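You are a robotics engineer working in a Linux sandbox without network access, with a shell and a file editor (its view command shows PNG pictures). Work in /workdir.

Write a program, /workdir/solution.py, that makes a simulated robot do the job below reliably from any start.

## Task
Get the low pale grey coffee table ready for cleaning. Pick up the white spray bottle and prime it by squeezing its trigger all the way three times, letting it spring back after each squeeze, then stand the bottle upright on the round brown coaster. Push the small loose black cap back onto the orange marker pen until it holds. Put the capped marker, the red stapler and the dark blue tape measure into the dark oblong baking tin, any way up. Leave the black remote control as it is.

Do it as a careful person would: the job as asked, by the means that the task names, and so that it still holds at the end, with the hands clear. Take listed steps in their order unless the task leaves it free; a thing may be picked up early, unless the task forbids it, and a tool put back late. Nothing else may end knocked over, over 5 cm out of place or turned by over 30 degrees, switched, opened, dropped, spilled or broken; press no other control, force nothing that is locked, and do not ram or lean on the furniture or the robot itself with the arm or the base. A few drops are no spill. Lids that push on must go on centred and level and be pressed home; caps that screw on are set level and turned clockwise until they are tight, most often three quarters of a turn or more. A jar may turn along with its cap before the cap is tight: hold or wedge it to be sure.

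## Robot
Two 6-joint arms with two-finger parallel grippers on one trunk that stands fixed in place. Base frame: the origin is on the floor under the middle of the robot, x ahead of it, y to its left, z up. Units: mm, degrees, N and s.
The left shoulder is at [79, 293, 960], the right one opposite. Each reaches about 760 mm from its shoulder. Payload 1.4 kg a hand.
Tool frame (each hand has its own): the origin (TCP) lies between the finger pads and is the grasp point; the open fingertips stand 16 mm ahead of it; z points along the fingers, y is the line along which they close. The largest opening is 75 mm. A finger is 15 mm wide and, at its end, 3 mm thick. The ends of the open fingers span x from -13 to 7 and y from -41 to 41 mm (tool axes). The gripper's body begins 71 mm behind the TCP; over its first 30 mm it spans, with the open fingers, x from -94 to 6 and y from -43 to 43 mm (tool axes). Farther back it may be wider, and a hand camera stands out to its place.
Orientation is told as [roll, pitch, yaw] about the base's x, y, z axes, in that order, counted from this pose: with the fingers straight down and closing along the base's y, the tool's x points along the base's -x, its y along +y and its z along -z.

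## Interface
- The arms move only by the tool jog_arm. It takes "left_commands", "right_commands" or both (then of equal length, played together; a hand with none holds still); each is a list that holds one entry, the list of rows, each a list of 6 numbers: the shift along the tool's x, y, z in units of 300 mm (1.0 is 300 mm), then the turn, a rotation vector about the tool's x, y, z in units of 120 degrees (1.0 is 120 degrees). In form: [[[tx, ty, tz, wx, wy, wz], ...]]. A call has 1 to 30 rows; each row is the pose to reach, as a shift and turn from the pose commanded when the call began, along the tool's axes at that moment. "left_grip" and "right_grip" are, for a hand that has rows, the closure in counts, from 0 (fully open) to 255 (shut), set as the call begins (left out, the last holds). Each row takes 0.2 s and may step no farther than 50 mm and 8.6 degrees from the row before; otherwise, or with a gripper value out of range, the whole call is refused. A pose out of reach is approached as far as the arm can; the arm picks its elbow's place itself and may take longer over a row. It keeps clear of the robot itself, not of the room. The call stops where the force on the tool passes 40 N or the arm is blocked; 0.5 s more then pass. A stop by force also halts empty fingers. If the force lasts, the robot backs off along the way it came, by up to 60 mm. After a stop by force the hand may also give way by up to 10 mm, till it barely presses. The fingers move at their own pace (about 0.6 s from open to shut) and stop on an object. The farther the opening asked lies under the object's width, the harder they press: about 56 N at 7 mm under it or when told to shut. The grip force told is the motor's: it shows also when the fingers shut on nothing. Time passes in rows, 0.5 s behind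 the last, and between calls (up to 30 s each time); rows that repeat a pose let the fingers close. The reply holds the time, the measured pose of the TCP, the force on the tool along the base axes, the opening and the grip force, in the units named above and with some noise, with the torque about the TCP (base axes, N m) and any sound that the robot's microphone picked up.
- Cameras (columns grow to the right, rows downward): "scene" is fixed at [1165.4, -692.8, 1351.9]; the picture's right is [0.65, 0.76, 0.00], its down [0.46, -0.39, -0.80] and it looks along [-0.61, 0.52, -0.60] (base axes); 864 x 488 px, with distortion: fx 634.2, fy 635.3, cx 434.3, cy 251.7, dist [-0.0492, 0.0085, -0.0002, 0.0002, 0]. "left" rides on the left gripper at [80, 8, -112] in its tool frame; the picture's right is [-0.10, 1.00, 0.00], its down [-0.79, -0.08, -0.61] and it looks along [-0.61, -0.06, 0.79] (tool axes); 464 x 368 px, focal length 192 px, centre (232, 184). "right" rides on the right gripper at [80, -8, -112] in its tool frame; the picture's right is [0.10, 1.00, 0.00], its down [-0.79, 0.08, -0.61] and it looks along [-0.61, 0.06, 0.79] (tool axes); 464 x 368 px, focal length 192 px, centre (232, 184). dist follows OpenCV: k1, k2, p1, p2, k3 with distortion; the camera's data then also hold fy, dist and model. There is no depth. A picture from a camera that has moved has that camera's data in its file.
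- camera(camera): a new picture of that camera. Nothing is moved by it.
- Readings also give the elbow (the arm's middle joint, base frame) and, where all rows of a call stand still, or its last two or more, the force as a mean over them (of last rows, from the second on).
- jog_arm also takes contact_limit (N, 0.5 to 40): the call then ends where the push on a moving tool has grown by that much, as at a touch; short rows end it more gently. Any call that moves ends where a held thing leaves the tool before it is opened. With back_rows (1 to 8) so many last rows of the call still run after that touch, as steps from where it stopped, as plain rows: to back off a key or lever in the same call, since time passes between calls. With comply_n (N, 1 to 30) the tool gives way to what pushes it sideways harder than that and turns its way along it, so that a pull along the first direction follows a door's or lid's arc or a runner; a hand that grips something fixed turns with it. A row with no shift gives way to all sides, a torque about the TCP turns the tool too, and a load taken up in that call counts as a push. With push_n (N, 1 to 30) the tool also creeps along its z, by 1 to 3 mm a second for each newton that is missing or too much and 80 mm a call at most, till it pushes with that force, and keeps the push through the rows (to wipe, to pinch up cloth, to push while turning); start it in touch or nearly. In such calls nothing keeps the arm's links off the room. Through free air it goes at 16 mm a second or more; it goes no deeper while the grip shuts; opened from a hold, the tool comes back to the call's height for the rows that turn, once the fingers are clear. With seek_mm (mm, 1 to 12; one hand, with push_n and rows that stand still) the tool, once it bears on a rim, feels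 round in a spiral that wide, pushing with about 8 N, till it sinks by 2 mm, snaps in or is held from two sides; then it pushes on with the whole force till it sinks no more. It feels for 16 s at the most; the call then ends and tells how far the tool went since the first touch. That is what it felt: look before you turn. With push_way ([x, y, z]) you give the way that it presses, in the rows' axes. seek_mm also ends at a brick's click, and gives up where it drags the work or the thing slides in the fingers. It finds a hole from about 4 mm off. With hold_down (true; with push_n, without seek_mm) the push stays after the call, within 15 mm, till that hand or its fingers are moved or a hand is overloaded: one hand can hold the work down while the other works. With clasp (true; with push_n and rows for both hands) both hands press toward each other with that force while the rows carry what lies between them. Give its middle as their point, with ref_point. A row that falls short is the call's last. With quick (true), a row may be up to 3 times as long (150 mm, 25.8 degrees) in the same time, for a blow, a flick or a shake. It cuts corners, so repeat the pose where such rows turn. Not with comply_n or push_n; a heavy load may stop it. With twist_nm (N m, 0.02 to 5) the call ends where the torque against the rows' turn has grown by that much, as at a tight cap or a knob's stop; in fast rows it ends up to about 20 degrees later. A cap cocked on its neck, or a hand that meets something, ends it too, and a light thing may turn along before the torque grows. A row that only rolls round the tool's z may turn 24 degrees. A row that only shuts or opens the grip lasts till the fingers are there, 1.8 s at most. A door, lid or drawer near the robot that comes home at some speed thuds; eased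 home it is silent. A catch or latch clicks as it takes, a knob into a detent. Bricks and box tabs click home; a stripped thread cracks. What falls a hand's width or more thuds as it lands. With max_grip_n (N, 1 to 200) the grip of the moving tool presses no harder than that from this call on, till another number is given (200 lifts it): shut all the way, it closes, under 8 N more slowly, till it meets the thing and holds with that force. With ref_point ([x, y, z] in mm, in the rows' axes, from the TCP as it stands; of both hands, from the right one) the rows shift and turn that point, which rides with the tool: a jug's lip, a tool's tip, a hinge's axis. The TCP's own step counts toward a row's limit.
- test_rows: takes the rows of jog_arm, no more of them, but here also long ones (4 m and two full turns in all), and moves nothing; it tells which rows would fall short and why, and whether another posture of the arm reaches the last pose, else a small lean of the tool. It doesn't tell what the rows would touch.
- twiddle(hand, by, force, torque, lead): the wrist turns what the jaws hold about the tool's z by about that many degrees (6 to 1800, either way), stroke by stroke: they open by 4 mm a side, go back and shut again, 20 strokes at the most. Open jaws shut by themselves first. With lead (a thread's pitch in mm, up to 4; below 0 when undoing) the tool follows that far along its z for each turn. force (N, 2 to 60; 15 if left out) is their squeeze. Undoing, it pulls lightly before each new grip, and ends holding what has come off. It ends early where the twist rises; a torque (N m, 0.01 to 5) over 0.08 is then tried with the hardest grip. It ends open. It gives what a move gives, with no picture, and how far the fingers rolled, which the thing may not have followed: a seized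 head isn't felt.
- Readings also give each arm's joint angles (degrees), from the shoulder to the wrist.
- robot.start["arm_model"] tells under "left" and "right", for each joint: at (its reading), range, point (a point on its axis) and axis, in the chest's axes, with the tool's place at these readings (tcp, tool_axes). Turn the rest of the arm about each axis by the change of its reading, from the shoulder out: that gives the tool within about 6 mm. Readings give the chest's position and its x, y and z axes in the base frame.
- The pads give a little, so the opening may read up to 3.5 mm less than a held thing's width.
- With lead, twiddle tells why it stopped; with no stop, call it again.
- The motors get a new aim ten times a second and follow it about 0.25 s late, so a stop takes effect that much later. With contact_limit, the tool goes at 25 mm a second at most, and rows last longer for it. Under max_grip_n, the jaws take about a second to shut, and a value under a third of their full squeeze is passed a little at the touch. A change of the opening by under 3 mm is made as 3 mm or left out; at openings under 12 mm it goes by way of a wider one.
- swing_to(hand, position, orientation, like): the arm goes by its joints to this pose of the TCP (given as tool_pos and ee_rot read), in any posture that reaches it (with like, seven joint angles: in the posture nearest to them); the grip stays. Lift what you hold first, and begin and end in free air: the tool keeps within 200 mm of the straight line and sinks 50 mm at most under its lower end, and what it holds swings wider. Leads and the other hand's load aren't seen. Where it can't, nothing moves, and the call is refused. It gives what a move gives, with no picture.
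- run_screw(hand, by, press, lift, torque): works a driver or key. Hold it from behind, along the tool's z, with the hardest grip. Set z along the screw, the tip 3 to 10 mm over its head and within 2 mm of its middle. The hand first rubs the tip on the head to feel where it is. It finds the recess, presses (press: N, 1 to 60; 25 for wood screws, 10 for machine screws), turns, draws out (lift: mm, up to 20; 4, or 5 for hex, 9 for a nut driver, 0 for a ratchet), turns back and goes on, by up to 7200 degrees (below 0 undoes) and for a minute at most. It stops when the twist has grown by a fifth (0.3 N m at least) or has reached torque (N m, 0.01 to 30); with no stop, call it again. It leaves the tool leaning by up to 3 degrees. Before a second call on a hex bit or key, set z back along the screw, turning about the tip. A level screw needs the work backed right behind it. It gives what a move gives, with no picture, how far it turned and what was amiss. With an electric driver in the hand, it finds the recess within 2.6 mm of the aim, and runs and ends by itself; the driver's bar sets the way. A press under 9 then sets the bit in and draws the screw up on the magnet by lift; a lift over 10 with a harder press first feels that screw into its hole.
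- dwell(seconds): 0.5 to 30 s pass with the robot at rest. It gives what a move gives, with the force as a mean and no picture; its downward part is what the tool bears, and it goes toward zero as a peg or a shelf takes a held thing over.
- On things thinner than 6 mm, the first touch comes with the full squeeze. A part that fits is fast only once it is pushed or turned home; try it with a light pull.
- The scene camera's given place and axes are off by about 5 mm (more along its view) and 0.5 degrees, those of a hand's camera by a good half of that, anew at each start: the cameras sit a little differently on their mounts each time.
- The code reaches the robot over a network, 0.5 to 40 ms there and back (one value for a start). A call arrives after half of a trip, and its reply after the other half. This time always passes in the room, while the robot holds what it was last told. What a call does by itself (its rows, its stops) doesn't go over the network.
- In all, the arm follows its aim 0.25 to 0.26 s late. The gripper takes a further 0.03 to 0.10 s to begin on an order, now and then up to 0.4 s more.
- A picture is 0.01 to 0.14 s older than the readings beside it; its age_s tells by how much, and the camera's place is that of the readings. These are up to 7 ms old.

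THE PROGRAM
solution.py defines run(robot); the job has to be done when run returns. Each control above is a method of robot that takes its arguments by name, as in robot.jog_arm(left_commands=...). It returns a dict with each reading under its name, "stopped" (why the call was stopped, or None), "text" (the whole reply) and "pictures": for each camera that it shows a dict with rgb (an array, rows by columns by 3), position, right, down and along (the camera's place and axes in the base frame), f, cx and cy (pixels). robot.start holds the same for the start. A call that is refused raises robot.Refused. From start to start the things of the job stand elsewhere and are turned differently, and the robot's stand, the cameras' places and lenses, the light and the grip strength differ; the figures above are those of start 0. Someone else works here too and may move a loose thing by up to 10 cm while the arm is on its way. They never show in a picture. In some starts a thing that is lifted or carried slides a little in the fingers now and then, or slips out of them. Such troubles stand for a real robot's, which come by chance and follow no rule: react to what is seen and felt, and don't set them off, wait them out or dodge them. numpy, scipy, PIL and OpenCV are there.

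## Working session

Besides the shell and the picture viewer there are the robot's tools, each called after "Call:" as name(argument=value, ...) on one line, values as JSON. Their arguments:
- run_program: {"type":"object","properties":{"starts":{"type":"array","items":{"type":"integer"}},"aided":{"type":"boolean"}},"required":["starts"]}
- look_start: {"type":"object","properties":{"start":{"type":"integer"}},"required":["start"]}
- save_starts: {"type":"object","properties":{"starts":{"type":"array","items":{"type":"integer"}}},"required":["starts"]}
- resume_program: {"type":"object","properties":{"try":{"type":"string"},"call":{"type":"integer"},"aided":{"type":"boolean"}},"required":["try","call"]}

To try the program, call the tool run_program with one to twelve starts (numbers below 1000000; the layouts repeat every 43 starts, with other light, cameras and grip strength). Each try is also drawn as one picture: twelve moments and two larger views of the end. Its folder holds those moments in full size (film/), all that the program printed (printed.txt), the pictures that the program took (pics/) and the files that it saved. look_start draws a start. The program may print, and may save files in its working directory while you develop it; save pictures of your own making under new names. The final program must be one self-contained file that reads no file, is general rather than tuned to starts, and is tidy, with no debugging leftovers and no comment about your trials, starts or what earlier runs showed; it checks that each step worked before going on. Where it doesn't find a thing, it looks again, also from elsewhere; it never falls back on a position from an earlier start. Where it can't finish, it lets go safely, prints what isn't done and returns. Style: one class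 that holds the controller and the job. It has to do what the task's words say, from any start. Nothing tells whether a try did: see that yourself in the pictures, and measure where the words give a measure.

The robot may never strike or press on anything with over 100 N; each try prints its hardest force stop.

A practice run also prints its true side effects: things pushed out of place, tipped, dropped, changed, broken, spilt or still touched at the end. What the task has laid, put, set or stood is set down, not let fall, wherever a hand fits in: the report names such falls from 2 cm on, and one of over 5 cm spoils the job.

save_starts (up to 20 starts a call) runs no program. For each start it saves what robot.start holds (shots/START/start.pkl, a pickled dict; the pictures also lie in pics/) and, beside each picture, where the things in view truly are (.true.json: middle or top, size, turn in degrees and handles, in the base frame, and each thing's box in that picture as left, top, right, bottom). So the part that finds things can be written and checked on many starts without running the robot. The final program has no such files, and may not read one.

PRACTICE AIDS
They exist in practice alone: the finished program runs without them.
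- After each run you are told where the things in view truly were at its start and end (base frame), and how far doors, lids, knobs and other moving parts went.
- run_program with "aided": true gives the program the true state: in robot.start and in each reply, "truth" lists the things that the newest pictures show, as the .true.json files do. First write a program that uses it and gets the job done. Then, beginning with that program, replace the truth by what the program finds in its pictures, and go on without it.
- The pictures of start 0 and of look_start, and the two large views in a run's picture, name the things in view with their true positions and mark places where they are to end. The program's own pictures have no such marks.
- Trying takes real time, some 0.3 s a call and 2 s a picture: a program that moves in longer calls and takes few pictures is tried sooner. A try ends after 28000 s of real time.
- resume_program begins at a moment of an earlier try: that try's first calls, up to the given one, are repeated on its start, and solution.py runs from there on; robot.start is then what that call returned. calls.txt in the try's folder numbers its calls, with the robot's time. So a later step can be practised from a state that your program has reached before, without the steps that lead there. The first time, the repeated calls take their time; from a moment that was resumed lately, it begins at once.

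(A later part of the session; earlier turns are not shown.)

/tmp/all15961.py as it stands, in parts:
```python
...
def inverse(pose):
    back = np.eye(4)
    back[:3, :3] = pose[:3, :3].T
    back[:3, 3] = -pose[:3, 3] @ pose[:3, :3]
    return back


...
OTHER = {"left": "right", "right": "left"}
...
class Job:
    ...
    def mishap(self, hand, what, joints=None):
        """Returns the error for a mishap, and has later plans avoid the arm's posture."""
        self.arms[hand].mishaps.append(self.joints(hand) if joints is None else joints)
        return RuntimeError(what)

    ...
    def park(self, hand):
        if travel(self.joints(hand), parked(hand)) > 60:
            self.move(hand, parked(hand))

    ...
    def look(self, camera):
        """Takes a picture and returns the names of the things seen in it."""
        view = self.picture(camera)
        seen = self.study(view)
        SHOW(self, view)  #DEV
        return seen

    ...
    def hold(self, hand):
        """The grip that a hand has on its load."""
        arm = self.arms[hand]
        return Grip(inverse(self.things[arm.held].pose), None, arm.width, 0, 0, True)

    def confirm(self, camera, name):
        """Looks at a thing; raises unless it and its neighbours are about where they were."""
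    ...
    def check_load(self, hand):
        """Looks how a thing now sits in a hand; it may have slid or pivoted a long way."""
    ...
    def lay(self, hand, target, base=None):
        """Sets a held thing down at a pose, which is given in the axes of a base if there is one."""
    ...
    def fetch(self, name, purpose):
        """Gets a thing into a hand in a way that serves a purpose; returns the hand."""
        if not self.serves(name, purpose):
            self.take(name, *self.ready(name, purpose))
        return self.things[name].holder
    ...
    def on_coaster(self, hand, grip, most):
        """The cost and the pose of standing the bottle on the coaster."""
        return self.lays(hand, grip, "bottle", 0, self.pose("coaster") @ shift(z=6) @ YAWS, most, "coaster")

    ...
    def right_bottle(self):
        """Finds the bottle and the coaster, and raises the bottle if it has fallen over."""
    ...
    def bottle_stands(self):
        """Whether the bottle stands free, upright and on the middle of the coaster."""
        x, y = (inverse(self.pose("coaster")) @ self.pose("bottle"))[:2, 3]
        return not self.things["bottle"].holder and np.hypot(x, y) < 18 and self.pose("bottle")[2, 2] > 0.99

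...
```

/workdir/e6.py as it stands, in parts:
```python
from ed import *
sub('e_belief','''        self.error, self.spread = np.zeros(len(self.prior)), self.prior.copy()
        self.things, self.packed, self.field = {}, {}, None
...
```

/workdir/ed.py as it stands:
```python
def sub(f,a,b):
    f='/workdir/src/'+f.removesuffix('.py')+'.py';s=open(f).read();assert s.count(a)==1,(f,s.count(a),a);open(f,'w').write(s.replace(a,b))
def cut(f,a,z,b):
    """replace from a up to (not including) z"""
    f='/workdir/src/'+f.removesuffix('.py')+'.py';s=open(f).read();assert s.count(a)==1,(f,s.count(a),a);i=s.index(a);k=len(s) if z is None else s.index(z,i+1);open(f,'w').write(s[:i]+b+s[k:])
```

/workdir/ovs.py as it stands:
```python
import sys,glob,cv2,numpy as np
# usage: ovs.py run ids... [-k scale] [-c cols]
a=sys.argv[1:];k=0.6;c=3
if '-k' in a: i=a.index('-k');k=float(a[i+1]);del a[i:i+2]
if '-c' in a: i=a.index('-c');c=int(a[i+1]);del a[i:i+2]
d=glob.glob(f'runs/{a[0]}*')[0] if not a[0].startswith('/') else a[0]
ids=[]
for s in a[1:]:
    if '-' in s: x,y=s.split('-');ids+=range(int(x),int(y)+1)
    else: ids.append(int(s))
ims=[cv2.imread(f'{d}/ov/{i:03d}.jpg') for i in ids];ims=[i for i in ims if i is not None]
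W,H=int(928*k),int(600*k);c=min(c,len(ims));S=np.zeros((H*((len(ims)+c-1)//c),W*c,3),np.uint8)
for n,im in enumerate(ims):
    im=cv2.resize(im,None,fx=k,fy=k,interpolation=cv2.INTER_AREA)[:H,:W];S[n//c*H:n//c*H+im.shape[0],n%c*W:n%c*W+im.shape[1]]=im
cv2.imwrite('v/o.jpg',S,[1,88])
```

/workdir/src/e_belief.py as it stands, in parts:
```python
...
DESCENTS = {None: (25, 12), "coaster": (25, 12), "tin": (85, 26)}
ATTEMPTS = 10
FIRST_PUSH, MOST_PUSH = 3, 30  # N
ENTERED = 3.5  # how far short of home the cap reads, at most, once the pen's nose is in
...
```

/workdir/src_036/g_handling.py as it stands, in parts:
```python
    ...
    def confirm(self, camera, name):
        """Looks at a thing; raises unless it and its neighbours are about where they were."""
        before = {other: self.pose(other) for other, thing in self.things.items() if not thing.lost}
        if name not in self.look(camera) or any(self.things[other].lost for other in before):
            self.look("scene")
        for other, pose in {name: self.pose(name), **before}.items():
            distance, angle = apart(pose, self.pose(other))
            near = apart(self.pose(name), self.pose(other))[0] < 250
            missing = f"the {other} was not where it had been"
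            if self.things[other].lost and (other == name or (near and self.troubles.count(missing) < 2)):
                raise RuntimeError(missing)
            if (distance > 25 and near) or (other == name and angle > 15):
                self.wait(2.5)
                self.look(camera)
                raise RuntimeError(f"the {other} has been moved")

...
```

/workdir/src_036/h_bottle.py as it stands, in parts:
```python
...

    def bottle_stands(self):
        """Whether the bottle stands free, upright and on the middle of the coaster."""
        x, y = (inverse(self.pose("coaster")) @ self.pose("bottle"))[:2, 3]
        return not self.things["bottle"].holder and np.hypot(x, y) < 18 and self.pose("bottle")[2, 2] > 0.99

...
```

```bash
cd /workdir && cat src/i_cap.py
```

```text
    # The pen: one hand holds its butt, the other the cap, and they meet in the air.

    def fetch_pen_and_cap(self):
        """Gets the two into different hands; returns the pen's hand and the cap's."""
        def by(name, wanted):
            def purpose(hand, grip, _):
                """The cap must not hide the nib from its hand's camera. The pen's
                nib had best point to the camera's side, and stand well out."""
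                sideways, _, forward, place = grip.pose[2]
                if hand != wanted:
                    return np.inf
                if name == "cap":
                    hiding = abs(0.58 * sideways - 0.81 * forward)
                    deep = np.linalg.norm(grip.pose[:2, 3]) < 5.5
                    return 0.6 * ramp(hiding, 0.5, 0.85) if deep and hiding < 0.88 else np.inf
                if sideways > 0:
                    out = 45 * forward - place
                    return 1.5 * ramp(out, 35, 8) if out > 8 and place < -5 and forward > -0.55 else np.inf
                return 1.5 if place < -32 and forward > -0.1 else np.inf

            return purpose

        def cost(name, hand):
            holder = self.things[name].holder
            if holder:
                return min(by(name, hand)(holder, self.hold(holder), 0), 25)
            return min(self.best_take(name, by(name, hand))[0], 15 if name == "cap" else 10)

        self.locate("pen", "cap")
        hand = min(SIDE, key=lambda hand: (
            cost("pen", hand) + cost("cap", OTHER[hand]) + 3 * self.arms[hand].pen_tries))
        self.arms[hand].pen_tries += 1
        purposes = {"pen": by("pen", hand), "cap": by("cap", OTHER[hand])}
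        for name, purpose in purposes.items():
            if not self.serves(name, purpose):
                self.ready(name, purpose)
        for name, purpose in purposes.items():
            self.fetch(name, purpose)
        if not self.serves("pen", purposes["pen"]):
            raise RuntimeError("the pen sits badly in the fingers")
        return hand, OTHER[hand]

    def blindness(self, postures, obstacles):
        """How badly (0 to 1) the scene camera would show the cap's mouth at given joint
        readings: it should look across the view of the cap's hand, with nothing in line."""
        hand, eye = self.things["cap"].holder, self.eye("scene")[:3, 3]
        tool = self.links(hand, postures[hand])[6]
        mouth = tool @ self.things["cap"].pose @ shift(z=-15.5)
        ray = solid(None, *(eye + way * (mouth[:3, 3] - eye) + np.r_[np.eye(3), [-np.ones(3)]] / 9
                            for way in (0.5, 1.4)))
        arms = [part for hand, joints in postures.items()
                for part in arm_shape(self.links(hand, joints), 14)]
        across = np.linalg.norm(np.cross(unit(np.cross(mouth[:3, 2], mouth[:3, 3] - eye)), tool[:3, 1]))
        return max(ramp(gap([ray], arms + obstacles, 6), 6, 0), ramp(across, 0.7, 0.2))

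    def plan_mating(self, hand, other):
        """The joint readings of both arms with the cap home, where they can press it hard."""
        frames = np.tile(np.eye(4), (9000, 1, 1))
        frames[:, :3, :3] = Rotation.random(len(frames), self.random).as_matrix()
        frames[:, :3, 3] = self.random.uniform([270, -200, 580], [540, 200, 820], (len(frames), 3))
        spins, obstacles = turn(Z, range(0, 360, 15)), self.obstacles(*SIDE)

        def postures(hand, middle, sign):
            """For each frame at the cap's mouth: a cost; joints there, drawn back, and their give."""
            where, tools = np.repeat(frames, len(spins), axis=0), spins @ self.hold(hand).pose
            joints, drawn = (self.readings_for(hand, (frames[:, None] @ shift(z=z) @ tools).reshape(-1, 4, 4))
                             for z in (middle, middle + 60 * (sign < 0)))
            give = yielding(link_poses(hand, joints), where[:, :3, 3], sign * where[:, :3, 2])
            costs = (sum(strain(hand, near) for near in (joints, drawn, joints + MOST_PUSH * give))
                     + self.distrust(hand, joints)
                     + 0.3 * RAD * (give**2 * STIFFNESS).sum(axis=1) + (joints[:, 4] / 70) ** 4)
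            costs = np.where(np.isfinite(costs), costs, np.inf).reshape(len(frames), -1)
            picks = costs.argmin(axis=1) + len(spins) * np.arange(len(frames))
            return costs.min(axis=1), np.stack([joints, drawn, give], axis=1)[picks]

        def judge(*sides):
            sides = dict(zip((hand, other), sides))
            if any(self.room(hand, joints, 14, obstacles, self.load(hand)) < 30
                   for hand, side in sides.items() for joints in side[:2]):
                return np.inf
            cost = 1.5 * self.blindness({hand: (side[0] + side[1]) / 2 for hand, side in sides.items()},
                                        obstacles)
            for force in range(0, MOST_PUSH + 1, 2):
                if self.leeway({hand: side[0] + force * side[2] for hand, side in sides.items()}) < 8:
                    return np.inf if force < 18 else cost + (MOST_PUSH + 2 - force) / 3
            return cost

        pen_costs, pen_sides = postures(hand, -MOUTH, 1)
        cap_costs, cap_sides = postures(other, 15.5, -1)
        costs = pen_costs + cap_costs + self.outlying(frames[:, :2, 3]) / 40 + frames[:, 2, 3] / 300
        cost, pen_side, cap_side = cheapest(zip(costs, pen_sides, cap_sides), judge, 1500, 80)
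        LOG('mating plan', round(cost,2), pen_side is not None and (self.blindness({hand: pen_side[0], other: (cap_side[0]+cap_side[1])/2}, obstacles), pen_side[0], cap_side[0]))  #DEV
        if cost == np.inf:
            LOG('NOPATH', self.hold(hand).pose[2].round(2), self.hold(other).pose[2].round(2), np.isfinite(costs).sum())  #DEV
            self.empty_hands()
            raise RuntimeError("no place to cap the pen")
        return pen_side[0], cap_side[0]

    def home(self):
        """Where the cap's mouth is to go, as the cap's hand last saw the pen."""
        return self.pose("pen") @ self.tip @ shift(z=MOUTH)

    def seating(self):
        """How far the cap's mouth is to the side of its home on the pen, and short of it."""
        x, y, z = carry(inverse(self.home()) @ self.pose("cap"), -15.5 * Z)
        return np.hypot(x, y), z

    def in_line(self, short, tool):
        """The pose nearest to a given one at which the cap's tool holds it in line with the pen."""
        home, held = self.home(), self.things["cap"].pose
        spin = heading((inverse(home) @ tool @ held)[:2, 0])
        return home @ shift(z=15.5 + short) @ turn(Z, spin) @ inverse(held)

    def draw_cap_back(self, short):
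        """Takes the cap along the pen's axis till its mouth is so far short of home."""
        hand, way = self.things["cap"].holder, (short - self.seating()[1]) * self.pose("pen")[:3, 2]
        self.line(hand, shift(*way) @ self.tool(hand), 5)

    def sight_tip(self, camera):
        """Looks along the cap at the pen's tip, trusting little else on where that is sideways."""
        view = self.picture(camera)
        seen = "pen" in self.study(view)
        _, eye, clear = self.sight(view, "pen")
        fit = fit_shape(view, PEN_TIP, inverse(eye) @ self.pose("pen"),
                        np.diag([3, 3, 0, 4, 4, 1.5]) ** 2, clear, "pen")
        LOG('tip', fit and (round(fit.quality,2), round(fit.shown,2), round(fit.surprise,1), fit.twist.round(1)))  #DEV
        self.tip = from_twist(fit.twist) if is_sound(fit) else np.eye(4)
        SHOW(self, view)  #DEV
        return seen or is_sound(fit)

    def face_off(self, hand, other):
        """Brings pen and cap to where they are to meet, still well apart."""
        pen_joints, cap_joints = self.plan_mating(hand, other)
        self.tip = np.eye(4)
        self.make_way(other, pen_joints, 130)
        self.move(hand, pen_joints)
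        self.check_load(hand)
        self.move(other, self.in_line(60, self.links(other, cap_joints)[6]))
        self.check_load(other)

    def line_up(self, hand, other):
        """Brings the cap's mouth just in front of the nib."""
        misses = 0
        for short in (36, 26, 25, 24, 24, 24, 24):
            self.loosen("pen")
            self.loosen("cap")
            for camera in ("scene", hand):
                self.look(camera)
            seen = self.sight_tip(other)
            aside, away = self.seating()
            LOG('line up', seen, round(aside,1), round(away,1))  #DEV
            misses += not seen
            if misses > 2:
                raise self.mishap(other, "the pen doesn't show in front of the cap")
            if seen and aside < 1.6 and away < 28:
                break
            self.line(other, self.in_line(short if seen else 40, self.tool(other)), 5)

    def presser(self, hand, other):
        """A function that presses cap and pen together with some forces in turn, and
        leans the cap by some angles meanwhile (both in the pen's axes).

        It commands the joints as far beyond home as they give under each force.
        """
        home, tool = self.home(), self.in_line(0, self.tool(other))
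        rim, rest, sag = home @ shift(z=9), self.aim(hand), self.arms[other].sag
        gives = {arm: np.array([yielding(self.links(arm), home[:3, 3], sign * way)
                                for way in home[:3, :3].T]) for arm, sign in ((hand, 1), (other, -1))}

        def bear(forces, leans=(0 * Z,)):
            tools = np.array([rim @ from_twist(np.r_[lean, 0 * Z]) @ inverse(rim) @ tool
                              for lean in leans])
            leaning = self.readings_for(other, tools)
            leaning[np.isnan(leaning).any(axis=1)] = self.joints(other)
            rests = {hand: rest, other: leaning + sag}
            return self.send({arm: tool_at(arm, rests[arm] + forces @ gives[arm]) for arm in rests})

        return bear

    def feel_in(self, bear):
        """Leans the cap and draws its rim across the pen's nose, one way after
        another, till it slips over; returns whether it did."""
        stopped, rows = bear(np.outer(np.linspace(0, 1.5, 4), Z)), range(1, 21)
        side = np.interp(rows, [0, 4, 6, 12, 16, 19], [0, -2, -2, 2, 2, 0])
        lean = np.interp(rows, [0, 5, 12, 17], [0, 6, 6, 0])
        push = np.interp(rows, [0, 2, 12, 17], [1, 0, 0.3, 2.5])
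        for stroke in range(7):
            if stroke:
                way = turn(Z, 137 * stroke)[:3, 0]
                stopped = bear(np.outer(side, way) + np.outer(push, Z), np.outer(lean, np.cross(Z, way)))
            aside, away = self.seating()
            LOG('seat', stroke, np.round(self.seating(),1))  #DEV
            if stopped or aside > 9 or away > 21:
                break
            if away <= ENTERED + stroke / 2:
                return aside < 7
        return False

    def press_home(self, hand, other):
        """Slides the cap over the nib and presses ever harder, rocking it so that it doesn't jam.

        Returns whether it snapped on and then stands a light pull.
        """
        sag = self.arms[other].sag
        for short in (19, 13, 6):
            self.line(other, self.in_line(short, self.tool(other)), 3)
            self.arms[other].sag = sag
            LOG('slide', np.round(self.seating(),1))  #DEV
        bear, push, self.heard = self.presser(hand, other), FIRST_PUSH, ""
        entered = self.feel_in(bear)
        while (entered and push < MOST_PUSH and "snap" not in self.heard
               and self.seating()[0] < 9 + push / 10):
            rocking = ramp(push, 3, 9) * np.interp(range(10), [-1, 1, 7, 9], [0, 3.5, 3.5, 0])
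            leans = rocking[:, None] * turn(Z, 45 * np.arange(10) + 40 * push)[:, :3, 0]
            try:
                if bear(np.outer(push + np.minimum(range(1, 11), 3), Z), leans):
                    return "snap" in self.heard
            except RuntimeError as trouble:
                self.troubles.append(str(trouble))
                break
            push += 3
            LOG('push', push, np.round(self.seating(),1))  #DEV
        bear(np.outer(np.linspace(push, 0, push // 2 + 2), Z))
        if "snap" not in self.heard:
            return False
        slack = self.seating()[1]
        bear(np.outer([-1, -2, -3, -3], Z))
        LOG('pull', round(slack,1), np.round(self.seating(),1))  #DEV
        holds = self.seating()[1] < slack + 8
        bear(np.outer([-2, -1, 0], Z))
        return holds

    def cap_pen(self):
        if "marker" in self.things:
            return
        hand, other = self.fetch_pen_and_cap()
        self.face_off(hand, other)
        CHECK(self, 'faced')  #DEV
        for miss in (0, 4, -4, 0):
            self.line_up(hand, other)
            # Pictures tell least along the view of the cap's hand, so new tries aim off that way.
            self.tip = self.tip @ shift(*miss * np.cross(Z, (inverse(self.home()) @ self.tool(other))[:3, 1]))
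            if self.press_home(hand, other):
                break
            self.draw_cap_back(36)
        else:
            mishap = self.mishap(other, "the cap doesn't hold")
            if self.arms[other].rest:
                # Pictures don't show which end of a fallen cap is open.
                self.things["cap"].pose = self.things["cap"].pose @ turn(X, 180)
            elif self.troubles.count(str(mishap)) % 2:
                self.empty_hands()
            raise mishap
        self.register("marker", self.things["pen"].pose, np.zeros((6, 6)), hand)
        del self.things["pen"], self.things["cap"]
        self.arms[hand].held, self.arms[other].held = "marker", None
        self.set_grip(other, 36)
        self.glide(other, self.tool(other) @ shift(z=-50), 10)
        self.loosen("marker")
        self.look(other)
```

```bash
cd /workdir && cat src/a_geometry.py src/b_arm.py src/cc_grips.py; cat build.py
```

```text
import functools
import heapq
import itertools
from collections import namedtuple
from types import SimpleNamespace

import cv2
import numpy as np
from scipy.ndimage import maximum_filter, minimum_filter
from scipy.spatial import ConvexHull
from scipy.spatial.transform import Rotation

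# Lengths are in mm, angles in degrees. A pose is a 4 x 4 matrix; a twist is a
# small motion in a pose's own axes: rotation vector first, then shift.

X, Y, Z = np.eye(3)
RAD = np.pi / 180


def unit(v):
    return v / np.linalg.norm(v, axis=-1, keepdims=True)


def skew(v):
    return np.array([[0, -v[2], v[1]], [v[2], 0, -v[0]], [-v[1], v[0], 0.0]])


def shift(x=0.0, y=0.0, z=0.0):
    pose = np.eye(4)
    pose[:3, 3] = x, y, z
    return pose


def turn(axis, angle):
    """The pose turned about a unit axis, by one angle or by each of many."""
    k, angle = np.zeros((4, 4)), np.asarray(angle)[..., None, None] * RAD
    k[:3, :3] = skew(axis)
    return np.eye(4) + np.sin(angle) * k + (1 - np.cos(angle)) * (k @ k)


def spun(pose, angle, axis=Z):
    """A pose turned on the spot about one of the room's directions."""
    return shift(*pose[:3, 3]) @ turn(axis, angle) @ shift(*-pose[:3, 3]) @ pose


def from_twist(twist):
    angle = np.linalg.norm(twist[:3])
    return shift(*twist[3:]) @ turn(np.array(twist[:3]) / (angle or 1), angle)


def to_twist(pose):
    return np.r_[Rotation.from_matrix(pose[:3, :3]).as_rotvec() / RAD, pose[:3, 3]]


def inverse(pose):
    back = np.eye(4)
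    back[:3, :3] = pose[:3, :3].T
    back[:3, 3] = -pose[:3, 3] @ pose[:3, :3]
    return back


def carry(pose, points):
    return np.asarray(points) @ pose[:3, :3].T + pose[:3, 3]


def apart(a, b):
    """The distance and the angle between two poses."""
    cosine = (np.sum(a[:3, :3] * b[:3, :3]) - 1) / 2
    return np.linalg.norm(a[:3, 3] - b[:3, 3]), np.arccos(np.clip(cosine, -1, 1)) / RAD


def between(a, b, step):
    """The poses on the straight way from a to b, a step (mm) or less apart, a left out."""
    twist = to_twist(inverse(a) @ b)
    count = int(max(np.linalg.norm(twist[3:]), 5.5 * np.linalg.norm(twist[:3])) / step) + 1
    return [a @ from_twist(twist * (i + 1) / count) for i in range(count)]


def paced(poses, pace):
    """A path of poses cut into steps of the given length, shorter at both ends."""
    run = np.cumsum([0] + [max(distance, 5.5 * angle) + 1e-6
                           for distance, angle in map(apart, poses, poses[1:])])
    speeds = np.arange(np.ceil(run[-1] / pace) + 1)
    speeds = np.minimum(np.minimum(speeds, speeds[::-1]) + 0.5, 1)
    marks = np.interp(speeds.cumsum() * run[-1] / speeds.sum(), run, np.arange(len(run)))
    firsts = np.minimum(marks.astype(int), len(poses) - 2)
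    return [poses[i] @ from_twist(to_twist(inverse(poses[i]) @ poses[i + 1]) * (mark - i))
            for i, mark in zip(firsts, marks)]


def lever(frame, body):
    """Maps a twist of a frame to the twist of a body that rides on it."""
    seen = inverse(body) @ frame
    matrix = np.zeros((6, 6))
    matrix[:3, :3] = matrix[3:, 3:] = seen[:3, :3]
    matrix[3:, :3] = skew(seen[:3, 3]) @ seen[:3, :3] * RAD
    return matrix


def heading(v):
    return np.arctan2(v[1], v[0]) / RAD


def wrap(angle):
    return (angle + 180) % 360 - 180


def ramp(value, zero, one):
    return np.clip((value - zero) / (one - zero), 0, 1)


# The arms. Joints: base yaw, shoulder, elbow and wrist pitch, wrist yaw, roll.

SIDE = {"left": 1, "right": -1}
OTHER = {"left": "right", "right": "left"}
LINKS = [((0, 0, 0), 2), ((20, 0, 0), 1), ((0, 0, 264), 1),
         ((-60, 0, 245), 1), ((0, 0, 74), 0), ((0, 0, 0), 2)]
WRIST_TO_TCP = np.array([44, 0, 166.3])
LOWEST = np.array([-110, -84, 23, -85, -83, -115])
HIGHEST = np.array([110, 119, 165, 85, 83, 115])
STIFFNESS = np.array([80, 80, 80, 10, 10, 10]) * 1000 * RAD  # N mm a degree
MOST_SAG = np.array([1, 4, 4, 12, 8, 3])
FINGERS_DOWN = turn(Y, 180)


def arm_base(hand):
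    return np.array([60, 300 * SIDE[hand], 960.0])


def link_poses(hand, joints):
    """The poses of the six links, and last of the tool, for one or many postures."""
    poses = [shift(*arm_base(hand))]
    for (offset, axis), angle in zip(LINKS, joints.T):
        poses.append(poses[-1] @ shift(*offset) @ turn((X, Y, Z)[axis], angle))
    return poses[1:] + [poses[-1] @ shift(*WRIST_TO_TCP)]


def tool_at(hand, joints):
    return link_poses(hand, joints)[-1]


def joints_for(hand, tool):
    """The elbow-up joint angles for one or many tool poses; NaN where it is too far."""
    x, y, z = (tool[..., :3, 3] - tool[..., :3, :3] @ WRIST_TO_TCP - arm_base(hand)).T
    yaw = np.arctan2(y, x)
    ahead = np.cos(yaw) * tool[..., 0, :3].T + np.sin(yaw) * tool[..., 1, :3].T
    aside = np.cos(yaw) * tool[..., 1, :3].T - np.sin(yaw) * tool[..., 0, :3].T
    pitch = np.arctan2(ahead[2], tool[..., 2, 2])
    out, up = np.hypot(x, y) - 20 - 74 * np.sin(pitch), z - 74 * np.cos(pitch)
    upper, fore = 264, np.hypot(60, 245)
    cosine = (out**2 + up**2 - upper**2 - fore**2) / (2 * upper * fore)
    bend = np.arccos(np.where(abs(cosine) > 1, np.nan, cosine))
    shoulder = np.arctan2(out, up) - np.arctan2(fore * np.sin(bend), upper + fore * cosine)
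    elbow = bend + np.arctan2(60, 245)
    return wrap(np.array([yaw, shoulder, elbow, pitch - shoulder - elbow,
                          np.arcsin(np.clip(-aside[2], -1, 1)),
                          np.arctan2(aside[0], aside[1])]).T / RAD)


def yielding(links, point, force):
    """How many degrees the soft joints give under a force at a point."""
    return np.array([np.sum(np.cross(point - link[..., :3, 3], force) * link[..., :3, axis], axis=-1)
                     for link, (_, axis) in zip(links, LINKS)]).T / STIFFNESS


def friction(links):
    """How many degrees the joints trail their command; the more, the farther the arm is out."""
    out = np.linalg.norm((links[5] - links[0])[:2, 3]) / 400
    return np.maximum([0.14, 0.27, -0.14, -0.2, 0.27, 0.2] + out * np.array([0, 0.47, 0.37, 0.36, 0, 0]), 0.05)


def aimed(point, yaw, tilt, roll=0):
    """A tool pose whose fingers are raised by a tilt from straight down toward a yaw."""
    return shift(*point) @ turn(Z, yaw) @ turn(Y, 180 - tilt) @ turn(Z, roll)


def parked(hand):
    """The joints of an arm that waits, high up and out at its side."""
    return np.array([30 * SIDE[hand], 20, 115, 25, 0, 0])


def travel(a, b):
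    """Roughly how far the hand goes between two sets of joint angles."""
    return np.linalg.norm((a - b) * [7, 8, 6, 4, 3, 1.5], axis=-1)


def strain(hand, joints):
    """How awkward postures are: 0 while no joint is near its end, infinite at an end.

    A nearly straight elbow follows its commands badly, and a low one may meet the trunk.
    """
    yaw, shoulder = joints[..., 0] * RAD, joints[..., 1] * RAD
    ahead = (20 + 264 * np.sin(shoulder)) * np.cos(np.minimum(SIDE[hand] * yaw, 0))
    elbow = np.maximum((ahead - 150) / 2, 88 - joints[..., 1])
    spare = np.concatenate([np.minimum(joints - LOWEST, HIGHEST - joints), elbow[..., None]], axis=-1)
    costs = ramp(spare, 20, 0) ** 2
    costs[..., 2] += 3 * ramp(joints[..., 2], 52, 23) ** 2
    return np.where(spare > 2, costs, np.inf).sum(axis=-1)

# A grip has a tool's pose in a thing's axes, as it holds and as it comes in. If
# it comes in askew, the closing fingers turn the thing. One that isn't firm only
# serves to bring a thing nearer. For each way that a thing rests, PADS tells
# where the pads go (x, y, height), the hand's headings, the width and a cost.

Grip = namedtuple("Grip", "pose entry width opening cost firm")
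ALONG, ROUND = (0, 180), range(0, 360, 15)
PADS = {
    ("bottle", 0): [((x, 0, 254 - x / 7), ALONG, 25, abs(x) / 30) for x in (-14, 0, 14)]
    + [((2, 0, z), ROUND, 29.5, 1.5) for z in (187, 194)],
    ("stapler", 0): [((x, 0, 44 - x / 7), ALONG, 35.5, abs(x) / 40) for x in (-25, 0, 25)],
    ("tape", 0): [((x, 0, z), ALONG, 31, abs(x) / 25 + (z - 44) / 15)
                  for x, z in ((0, 44), (-14, 44), (14, 44), (0, 55))],
    ("pen", 0): [((x, 0, 7), ALONG, 13.6, abs(x) / 100) for x in (-46, -35, -22, -10, 20)],
    ("marker", 0): [((x, 0, 7), ALONG, 13.6, abs(x) / 100) for x in (-40, -20, 0, 20)],
    ("cap", 0): [((0, 0, 25), ROUND, 14, 0), ((0, 0, 29), ROUND, 14, 1.5)],
    ("cap", 1): [((0, 0, 7), ALONG, 14, 0)],
}
# A stapler on its side is taken at the hinge, where the fingers can't work it.
for _rest, _side in ((1, -1), (2, 1)):
    PADS["bottle", _rest] = [((2, 190 * _side, 29), (90, 270), 29.5, 0)]
    PADS["stapler", _rest] = [((57, 22 * _side, 20), ALONG, 44, 0)]
    PADS["tape", _rest] = [((0, 33.6 * _side, height), ALONG, 66.5, 0) for height in (20, 28)]
YAWS = turn(Z, range(0, 360, 10))
TILTS = (-30, -20, -10, 0, 10, 20, 30, 39, 46, 52, 57, 62, 68, 76, 85)
# The ways to come in: how far askew, how far leaning to a side, the spare
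# opening, and how far the fingers stay short. The crooked ones are for long reaches.
ENTRIES = [(0, 0, 28, 0), (0, 0, 18, 0), (0, 0, 11, 0), (0, 0, 24, 9)]
CROOKED = {"bottle": [(18, 0, 36, 0)],
           "stapler": [(15, 0, 33, 0), (30, 0, 40, 0), (42, 0, 40, 6), (0, 26, 40, 6),
                       (0, 38, 40, 6), (14, 32, 40, 6), (28, 26, 40, 6)],
           "tape": [(15, 0, 33, 0), (30, 0, 44, 6), (0, 26, 40, 6), (0, 38, 40, 6)],
           "pen": [(20, 0, 38, 0), (40, 0, 50, 0), (58, 0, 61, 0)],
           "marker": [(20, 0, 38, 0)],
           "cap": [(0, 0, 24, 12.5)]}


def lowest(shape):
    return min(part.points[:, 2].min() for part in shape)


def hand_shape(pose, opening):
    return placed(pose, ARM[6] + fingers(opening))


@functools.cache
def grips(name, rest):
    """The grips on a thing that rests in a given way."""
    resting, found = RESTS[name][rest], []
    thing = placed(resting, SHAPES[name])
    entries = ENTRIES + sorted({
        entry for askew, lean, spare, short in CROOKED[name] if rest == 0
        for entry in itertools.product((askew, -askew), (lean, -lean), [spare], [short])})
    for (x, y, height), yaws, width, cost in PADS[name, rest]:
        for yaw, tilt, (askew, lean, spare, short) in itertools.product(yaws, TILTS, entries):
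            if short and height < 20:
                continue
            pose = aimed((x, y, TABLE + height + abs(lean) / 13), yaw, tilt)
            pose = spun(pose, lean, turn(Z, yaw)[:3, 0]) @ shift(z=-short)
            pose[2, 3] += max(0, TABLE + 1.5 - lowest(placed(pose, FINGER)))
            entry, opening = spun(pose, askew), min(width + spare, 75)
            hands = [hand_shape(entry @ shift(z=-back), opening) for back in (0, 25)]
            hands.append(hand_shape(pose, width + 8 + abs(lean) / 2))
            if (lowest(hands[0][:4]) > TABLE + 6 and lowest(hands[0]) > TABLE + 1
                    and all(gap(hand, thing, 2) > 1.5 for hand in hands)):
                awkward = ((tilt / 60) ** 2 + max(0, 28 - spare) / 14
                           + (abs(askew) + abs(lean)) / 10 + short / 4)
                found.append(Grip(inverse(resting) @ pose, inverse(resting) @ entry, width, opening,
                                  cost + awkward, not lean and abs(askew) < 25 and short < 10))
    return found


# The hand that works the trigger comes from either side, with its camera up.

PINCHES = [aimed((-13, 0, 208), yaw, tilt, 180) @ shift(z=-4) for yaw in (90, -90) for tilt in (75, 88)]
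SQUEEZED = 51  # the opening with the trigger home, at the most
PINCH_FORCE = 35  # N

# Where the things go in the tin (x, y, yaw), so that all three have room.

SLOTS = {"marker": (-24, -24, 0), "stapler": (-24, 13, 0), "tape": (78, 0, 90)}


@functools.cache
def berths(name, corner):
    """The costs and poses of a thing in the tin's axes: in its slot, for one
    mirror image of the slots, or with none, anywhere on or just over the floor."""
    x, y, yaw = SLOTS[name]
    if corner:
        places = [(abs(nudge) / 20, x * corner[0], (y + nudge) * corner[1], 2) for nudge in (0, 7, -7)]
        turns = (yaw, yaw + 180), (0, 10, -10, 20, -20), (0, 7, -7)
    else:
        places = [(z / 8, x, y, z) for x, y, z in box(range(-80, 81, 20), (-22, 0, 22), (2, 17))]
        turns = (0, 90, 180, 270), (0, 20, -20), (0,)
    found = []
    for rest, yaw, lean, dip in itertools.product(RESTS[name], *turns):
        pose = turn(Z, yaw) @ turn(X, lean) @ turn(Y, dip) @ rest
        points = np.vstack([part.points for part in placed(pose, SHAPES[name])])
        low, high = points.min(axis=0), points.max(axis=0)
        pose = shift(*-(low + high)[:2] / 2, -low[2]) @ pose
        found += [(cost + abs(lean) / 15 + abs(dip) / 7, shift(*place) @ pose) for cost, *place in places]
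    return tuple(map(np.array, zip(*found)))
import sys,glob,re
src=''.join(open(f).read() for f in sorted(glob.glob('/workdir/src/*.py')))
if len(sys.argv)>1 and sys.argv[1]=='final':
    out=''.join(l for l in src.splitlines(True) if '#DEV' not in l).rstrip()+'\n'
else:
    out=src+'\n\n'+open('/workdir/devtools.py').read()+open('/workdir/hooks.py').read()+'install()\n'+(open(sys.argv[1]).read() if len(sys.argv)>1 else '')
open('/workdir/solution.py','w').write(out);compile(out,'solution.py','exec');print(len(out.splitlines()),'lines')
```

```bash
cd /workdir && cat > e7.py <<'E'
from ed import *
cut('h_bottle','    def bottle_stands(self):',None,'''    def bottle_stands(self, within):
        """Whether the bottle stands free, upright and so near to the middle of the coaster."""
        pose = inverse(self.pose("coaster")) @ self.pose("bottle")
        upright = not self.things["bottle"].holder and pose[2, 2] > 0.99
        return upright and np.linalg.norm(pose[:2, 3]) < within

    def stand_bottle(self, within=CENTRED):
        astray = "the bottle isn't on the middle of the coaster"
        if self.troubles.count(astray) > 2:
            within = ON_COASTER
        self.right_bottle()
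        if not self.bottle_stands(within):
            hand = self.fetch("bottle", lambda *way: self.on_coaster(*way)[0])
            self.park(OTHER[hand])
            self.check_load(hand)
            cost, pose = self.on_coaster(hand, self.hold(hand), 60)
            if cost == np.inf:
                raise RuntimeError("the coaster is out of reach")
            self.lay(hand, inverse(self.pose("coaster")) @ pose, "coaster")
            self.confirm(hand, "bottle")
        if not self.bottle_stands(within):
            raise RuntimeError(astray)

''')
sub('k_job','''        self.look("scene")
        self.stand_bottle()''','''        self.look("scene")
        self.stand_bottle(ON_COASTER)''')
sub('e_belief','ATTEMPTS = 10\n','CENTRED, ON_COASTER = 14, 28  # how far the bottle may be off the middle of the coaster\nATTEMPTS = 10\n')
sub('a_geometry','import functools\n','''"""Gets the coffee table ready for cleaning.

Models of the things are fitted to the cameras' pictures, and a filter learns
from these fits where the things are and how far the arms' readings are off.
Each step is planned from what was seen last, is checked, and is begun anew
after a mishap.
"""

import functools
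''')
E
python e7.py; for f in src/*.py; do awk -v f=$f 'length>100 && !/#DEV/ {print f":"FNR": "$0}' $f; done | sed 's/src.//' ; python ovs.py 036_start52 52 -k 0.6 -c 1 >/dev/null; cp v/o.jpg v/a.jpg; python ovs.py 036_start53 59 -k 0.6 -c 1 > /dev/null; python -c "
import cv2,numpy as np
a,b=cv2.imread('v/a.jpg'),cv2.imread('v/o.jpg');cv2.imwrite('v/o.jpg',np.clip(255*(np.hstack([a,b])/255.)**.7,0,255).astype('uint8'))"
```

```text
b_arm.py:51:     return np.array([np.sum(np.cross(point - link[..., :3, 3], force) * link[..., :3, axis], axis=-1)
b_arm.py:58:     return np.maximum([0.14, 0.27, -0.14, -0.2, 0.27, 0.2] + out * np.array([0, 0.47, 0.37, 0.36, 0, 0]), 0.05)
b_arm.py:84:     spare = np.concatenate([np.minimum(joints - LOWEST, HIGHEST - joints), elbow[..., None]], axis=-1)
cc_grips.py:75: PINCHES = [aimed((-13, 0, 208), yaw, tilt, 180) @ shift(z=-4) for yaw in (90, -90) for tilt in (75, 88)]
cc_grips.py:90:         places = [(abs(nudge) / 20, x * corner[0], (y + nudge) * corner[1], 2) for nudge in (0, 7, -7)]
cc_grips.py:101:         found += [(cost + abs(lean) / 15 + abs(dip) / 7, shift(*place) @ pose) for cost, *place in places]
d_vision.py:158:     twist = spread @ np.linalg.solve(np.eye(6) + rates.T @ rates @ spread / 50, rates.T @ moved / 50)
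d_vision.py:228:     scores = (np.clip(inner[tuple(peaks.T)][:, None] - colour[round_it], -0.5, 1) * share).sum(axis=1)
d_vision.py:295:             score, pose = likeness(view, name, back @ pose, fit, clear), pose @ from_twist(fit.twist)
e_belief.py:126:             keep, slot = np.exp(-went / 80) * (1 - 0.08 * ramp(went, 0.3, 2)), self.slot[hand, "slack"]
e_belief.py:132:         self.heard += "".join(line for line in reply["text"].splitlines() if line.startswith("heard"))
e_belief.py:243:         """Turns the pen end for end if its outline has fitted the last pictures plainly better so."""
e_belief.py:246:         fit, flipped = (fit_shape(view, SHAPES["pen"], pose, np.diag([1.0, 1, 0, 1, 1, 6]), clear, "pen")
f_motion.py:10:         return joints if np.all((LOWEST - excess <= joints) & (joints <= HIGHEST + excess)) else None
f_motion.py:69:                 raise self.mishap(hand, "the arm can't follow its path", joints_for(hand, poses[-1]))
f_motion.py:87:         middle = carry(self.things[arm.held].pose, 80 * Z * (arm.held == "bottle")) if arm.held else 0 * Z
f_motion.py:163:         stops = [start, goal] + [stop for stop in self.waypoints(hand, goal, level) if spare(stop) > 0]
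f_motion.py:165:         heights = (tools @ self.things["bottle"].pose)[:, 2, 3] - TABLE if level else np.zeros(len(stops))
f_motion.py:173:                 length = travel(stops[i], stop) * max(1, (heights[i] + heights[j]) / 2 / CARRY_HEIGHTS[0])
f_motion.py:181:         poses = [pose for tool in self.links(hand, np.array([start, goal]))[6] for way in (40, 90, 160)
f_motion.py:201:         ways = [(22, True), (14, True)] * (arm.held == "bottle") + [(28, False), (20, False), (10, False)]
f_motion.py:211:         angles = Rotation.from_matrix((arm.command @ FINGERS_DOWN)[:3, :3]).as_euler("xyz", degrees=True)
f_motion.py:230:         """Takes an arm out of the other's way to given joint readings. A load stays over the table."""
f_motion.py:237:         places = box(range(280, 560, 40), range(-480, 481, 40), (TABLE + 110, TABLE + 190, TABLE + 290))
f_motion.py:244:             parts = arm_shape(self.links(hand, joints), 14) + placed(self.links(hand, joints)[6], load)
f_motion.py:245:             free = gap(parts, swept, margin) >= margin and self.room(hand, joints, 14, obstacles, load) > 35
f_motion.py:249:                                  for cost, joints in zip(costs, postures) if cost < np.inf], judge, 1000, 1)[:2]
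f_motion.py:254:         self.send({hand: [self.arms[hand].command] * 2}, max_grip_n=force, **{hand + "_grip": counts})
f_motion.py:335:             usable = look_up(view, self.clear_view(view, "tin")[None], 0, pixels) & (seen[..., 2] > 40)
f_motion.py:340:         self.field = ConvexHull([*bare[:, :2], *(self.pose(name)[:2, 3] for name in self.things)]).equations
f_motion.py:363:                 self.things = {name: thing for name, thing in self.things.items() if thing.sightings > 1}
g_handling.py:10:         return 0.7 * sum(strain(hand, joints) for joints in postures) + self.distrust(hand, *postures)
g_handling.py:46:                 swept = [] if np.allclose(grip.pose, grip.entry) else self.solids(name, inverse(grip.pose))
g_handling.py:48:                 return cost + serves(hand, grip, 20) - serves(hand, grip, 0) if cost < np.inf else cost
g_handling.py:52:                              for cost, grip in zip(self.reach(hand, pose @ entries), grips(name, rest))
g_handling.py:80:                  for place in grid for yaw in range(0, 1 if (name, rest) == ("cap", 0) else 360, 20)]
g_handling.py:121:             if self.things[other].lost and (other == name or (near and self.troubles.count(missing) < 2)):
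g_handling.py:141:             sights, pads = [self.sight(view, name) for view in views], fingers(self.opening(hand) - 8)
g_handling.py:145:             votes = [support(name, self.tool(hand) @ held, in_hand(held), sights) for held in guesses]
g_handling.py:177:         arm.held, arm.width, arm.rest = name, self.opening(hand), way_of_resting(name, self.pose(name))
g_handling.py:192:         """Sets a held thing down at a pose, which is given in the axes of a base if there is one."""
g_handling.py:207:         self.check_way(hand, above(0), arm.width + RELEASE, "coaster" if base == "coaster" else name)
g_handling.py:251:         """Shifts a thing on the table: to where a hand can take it for a purpose, or else nearer."""
g_handling.py:258:                 return self.empty_hands() if any(arm.held for arm in self.arms.values()) else self.clear_beside(name)
h_bottle.py:5:         return self.lays(hand, grip, "bottle", 0, self.pose("coaster") @ shift(z=6) @ YAWS, most, "coaster")
h_bottle.py:12:         foot, load, options = shift(*pose[:2, 3], TABLE), self.solids("bottle", inverse(grip.pose)), []
h_bottle.py:15:             poses[:, :3, 3] += np.outer(lifts / 90, drag * ahead) + np.outer(ramp(lifts, 70, 90), 12 * Z)
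h_bottle.py:20:             return max(0 if self.room(hand, path[i], grip.width, obstacles, load if i > 8 else (), 16) > 3
h_bottle.py:48:         places = [place for place in box(range(330, 640, 30), range(-210, 211, 30), (TABLE + 30, TABLE + 60, TABLE + 105))
h_bottle.py:53:         costs = {hand: costs + self.outlying(poses[:, :2, 3]) / 40 + self.reach(OTHER[hand], poses @ pinches)
h_bottle.py:73:                              for i in np.argsort(sums)[:1 + 8 * most]], judge, 8 * most, most // 5 + 1)
i_cap.py:19:                     return 1.5 * ramp(out, 35, 8) if out > 8 and place < -5 and forward > -0.55 else np.inf
i_cap.py:54:         across = np.linalg.norm(np.cross(unit(np.cross(mouth[:3, 2], mouth[:3, 3] - eye)), tool[:3, 1]))
i_cap.py:65:             """For each frame at the cap's mouth: a cost; joints there, drawn back, and their give."""
i_cap.py:67:             joints, drawn = (self.readings_for(hand, (frames[:, None] @ shift(z=z) @ tools).reshape(-1, 4, 4))
i_cap.py:82:             cost = 1.5 * self.blindness({hand: (side[0] + side[1]) / 2 for hand, side in sides.items()},
i_cap.py:85:                 if self.leeway({hand: side[0] + force * side[2] for hand, side in sides.items()}) < 8:
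i_cap.py:169:                                 for way in home[:3, :3].T]) for arm, sign in ((hand, 1), (other, -1))}
i_cap.py:191:                 stopped = bear(np.outer(side, way) + np.outer(push, Z), np.outer(lean, np.cross(Z, way)))
i_cap.py:243:             self.tip = self.tip @ shift(*miss * np.cross(Z, (inverse(self.home()) @ self.tool(other))[:3, 1]))
j_tin.py:8:         return lambda hand, grip, most: self.lays(hand, grip, name, costs[free], poses[free], most, "tin")
j_tin.py:27:         """The mirror image of the slots that the hands serve best; None if a thing can't go there."""
j_tin.py:30:         costs = np.array([[self.packing_cost(other, corner) for other in names] for corner in corners])
k_job.py:25:         """Finds out anew where things are. One that is sought in vain is not sought again unless needed."""
```

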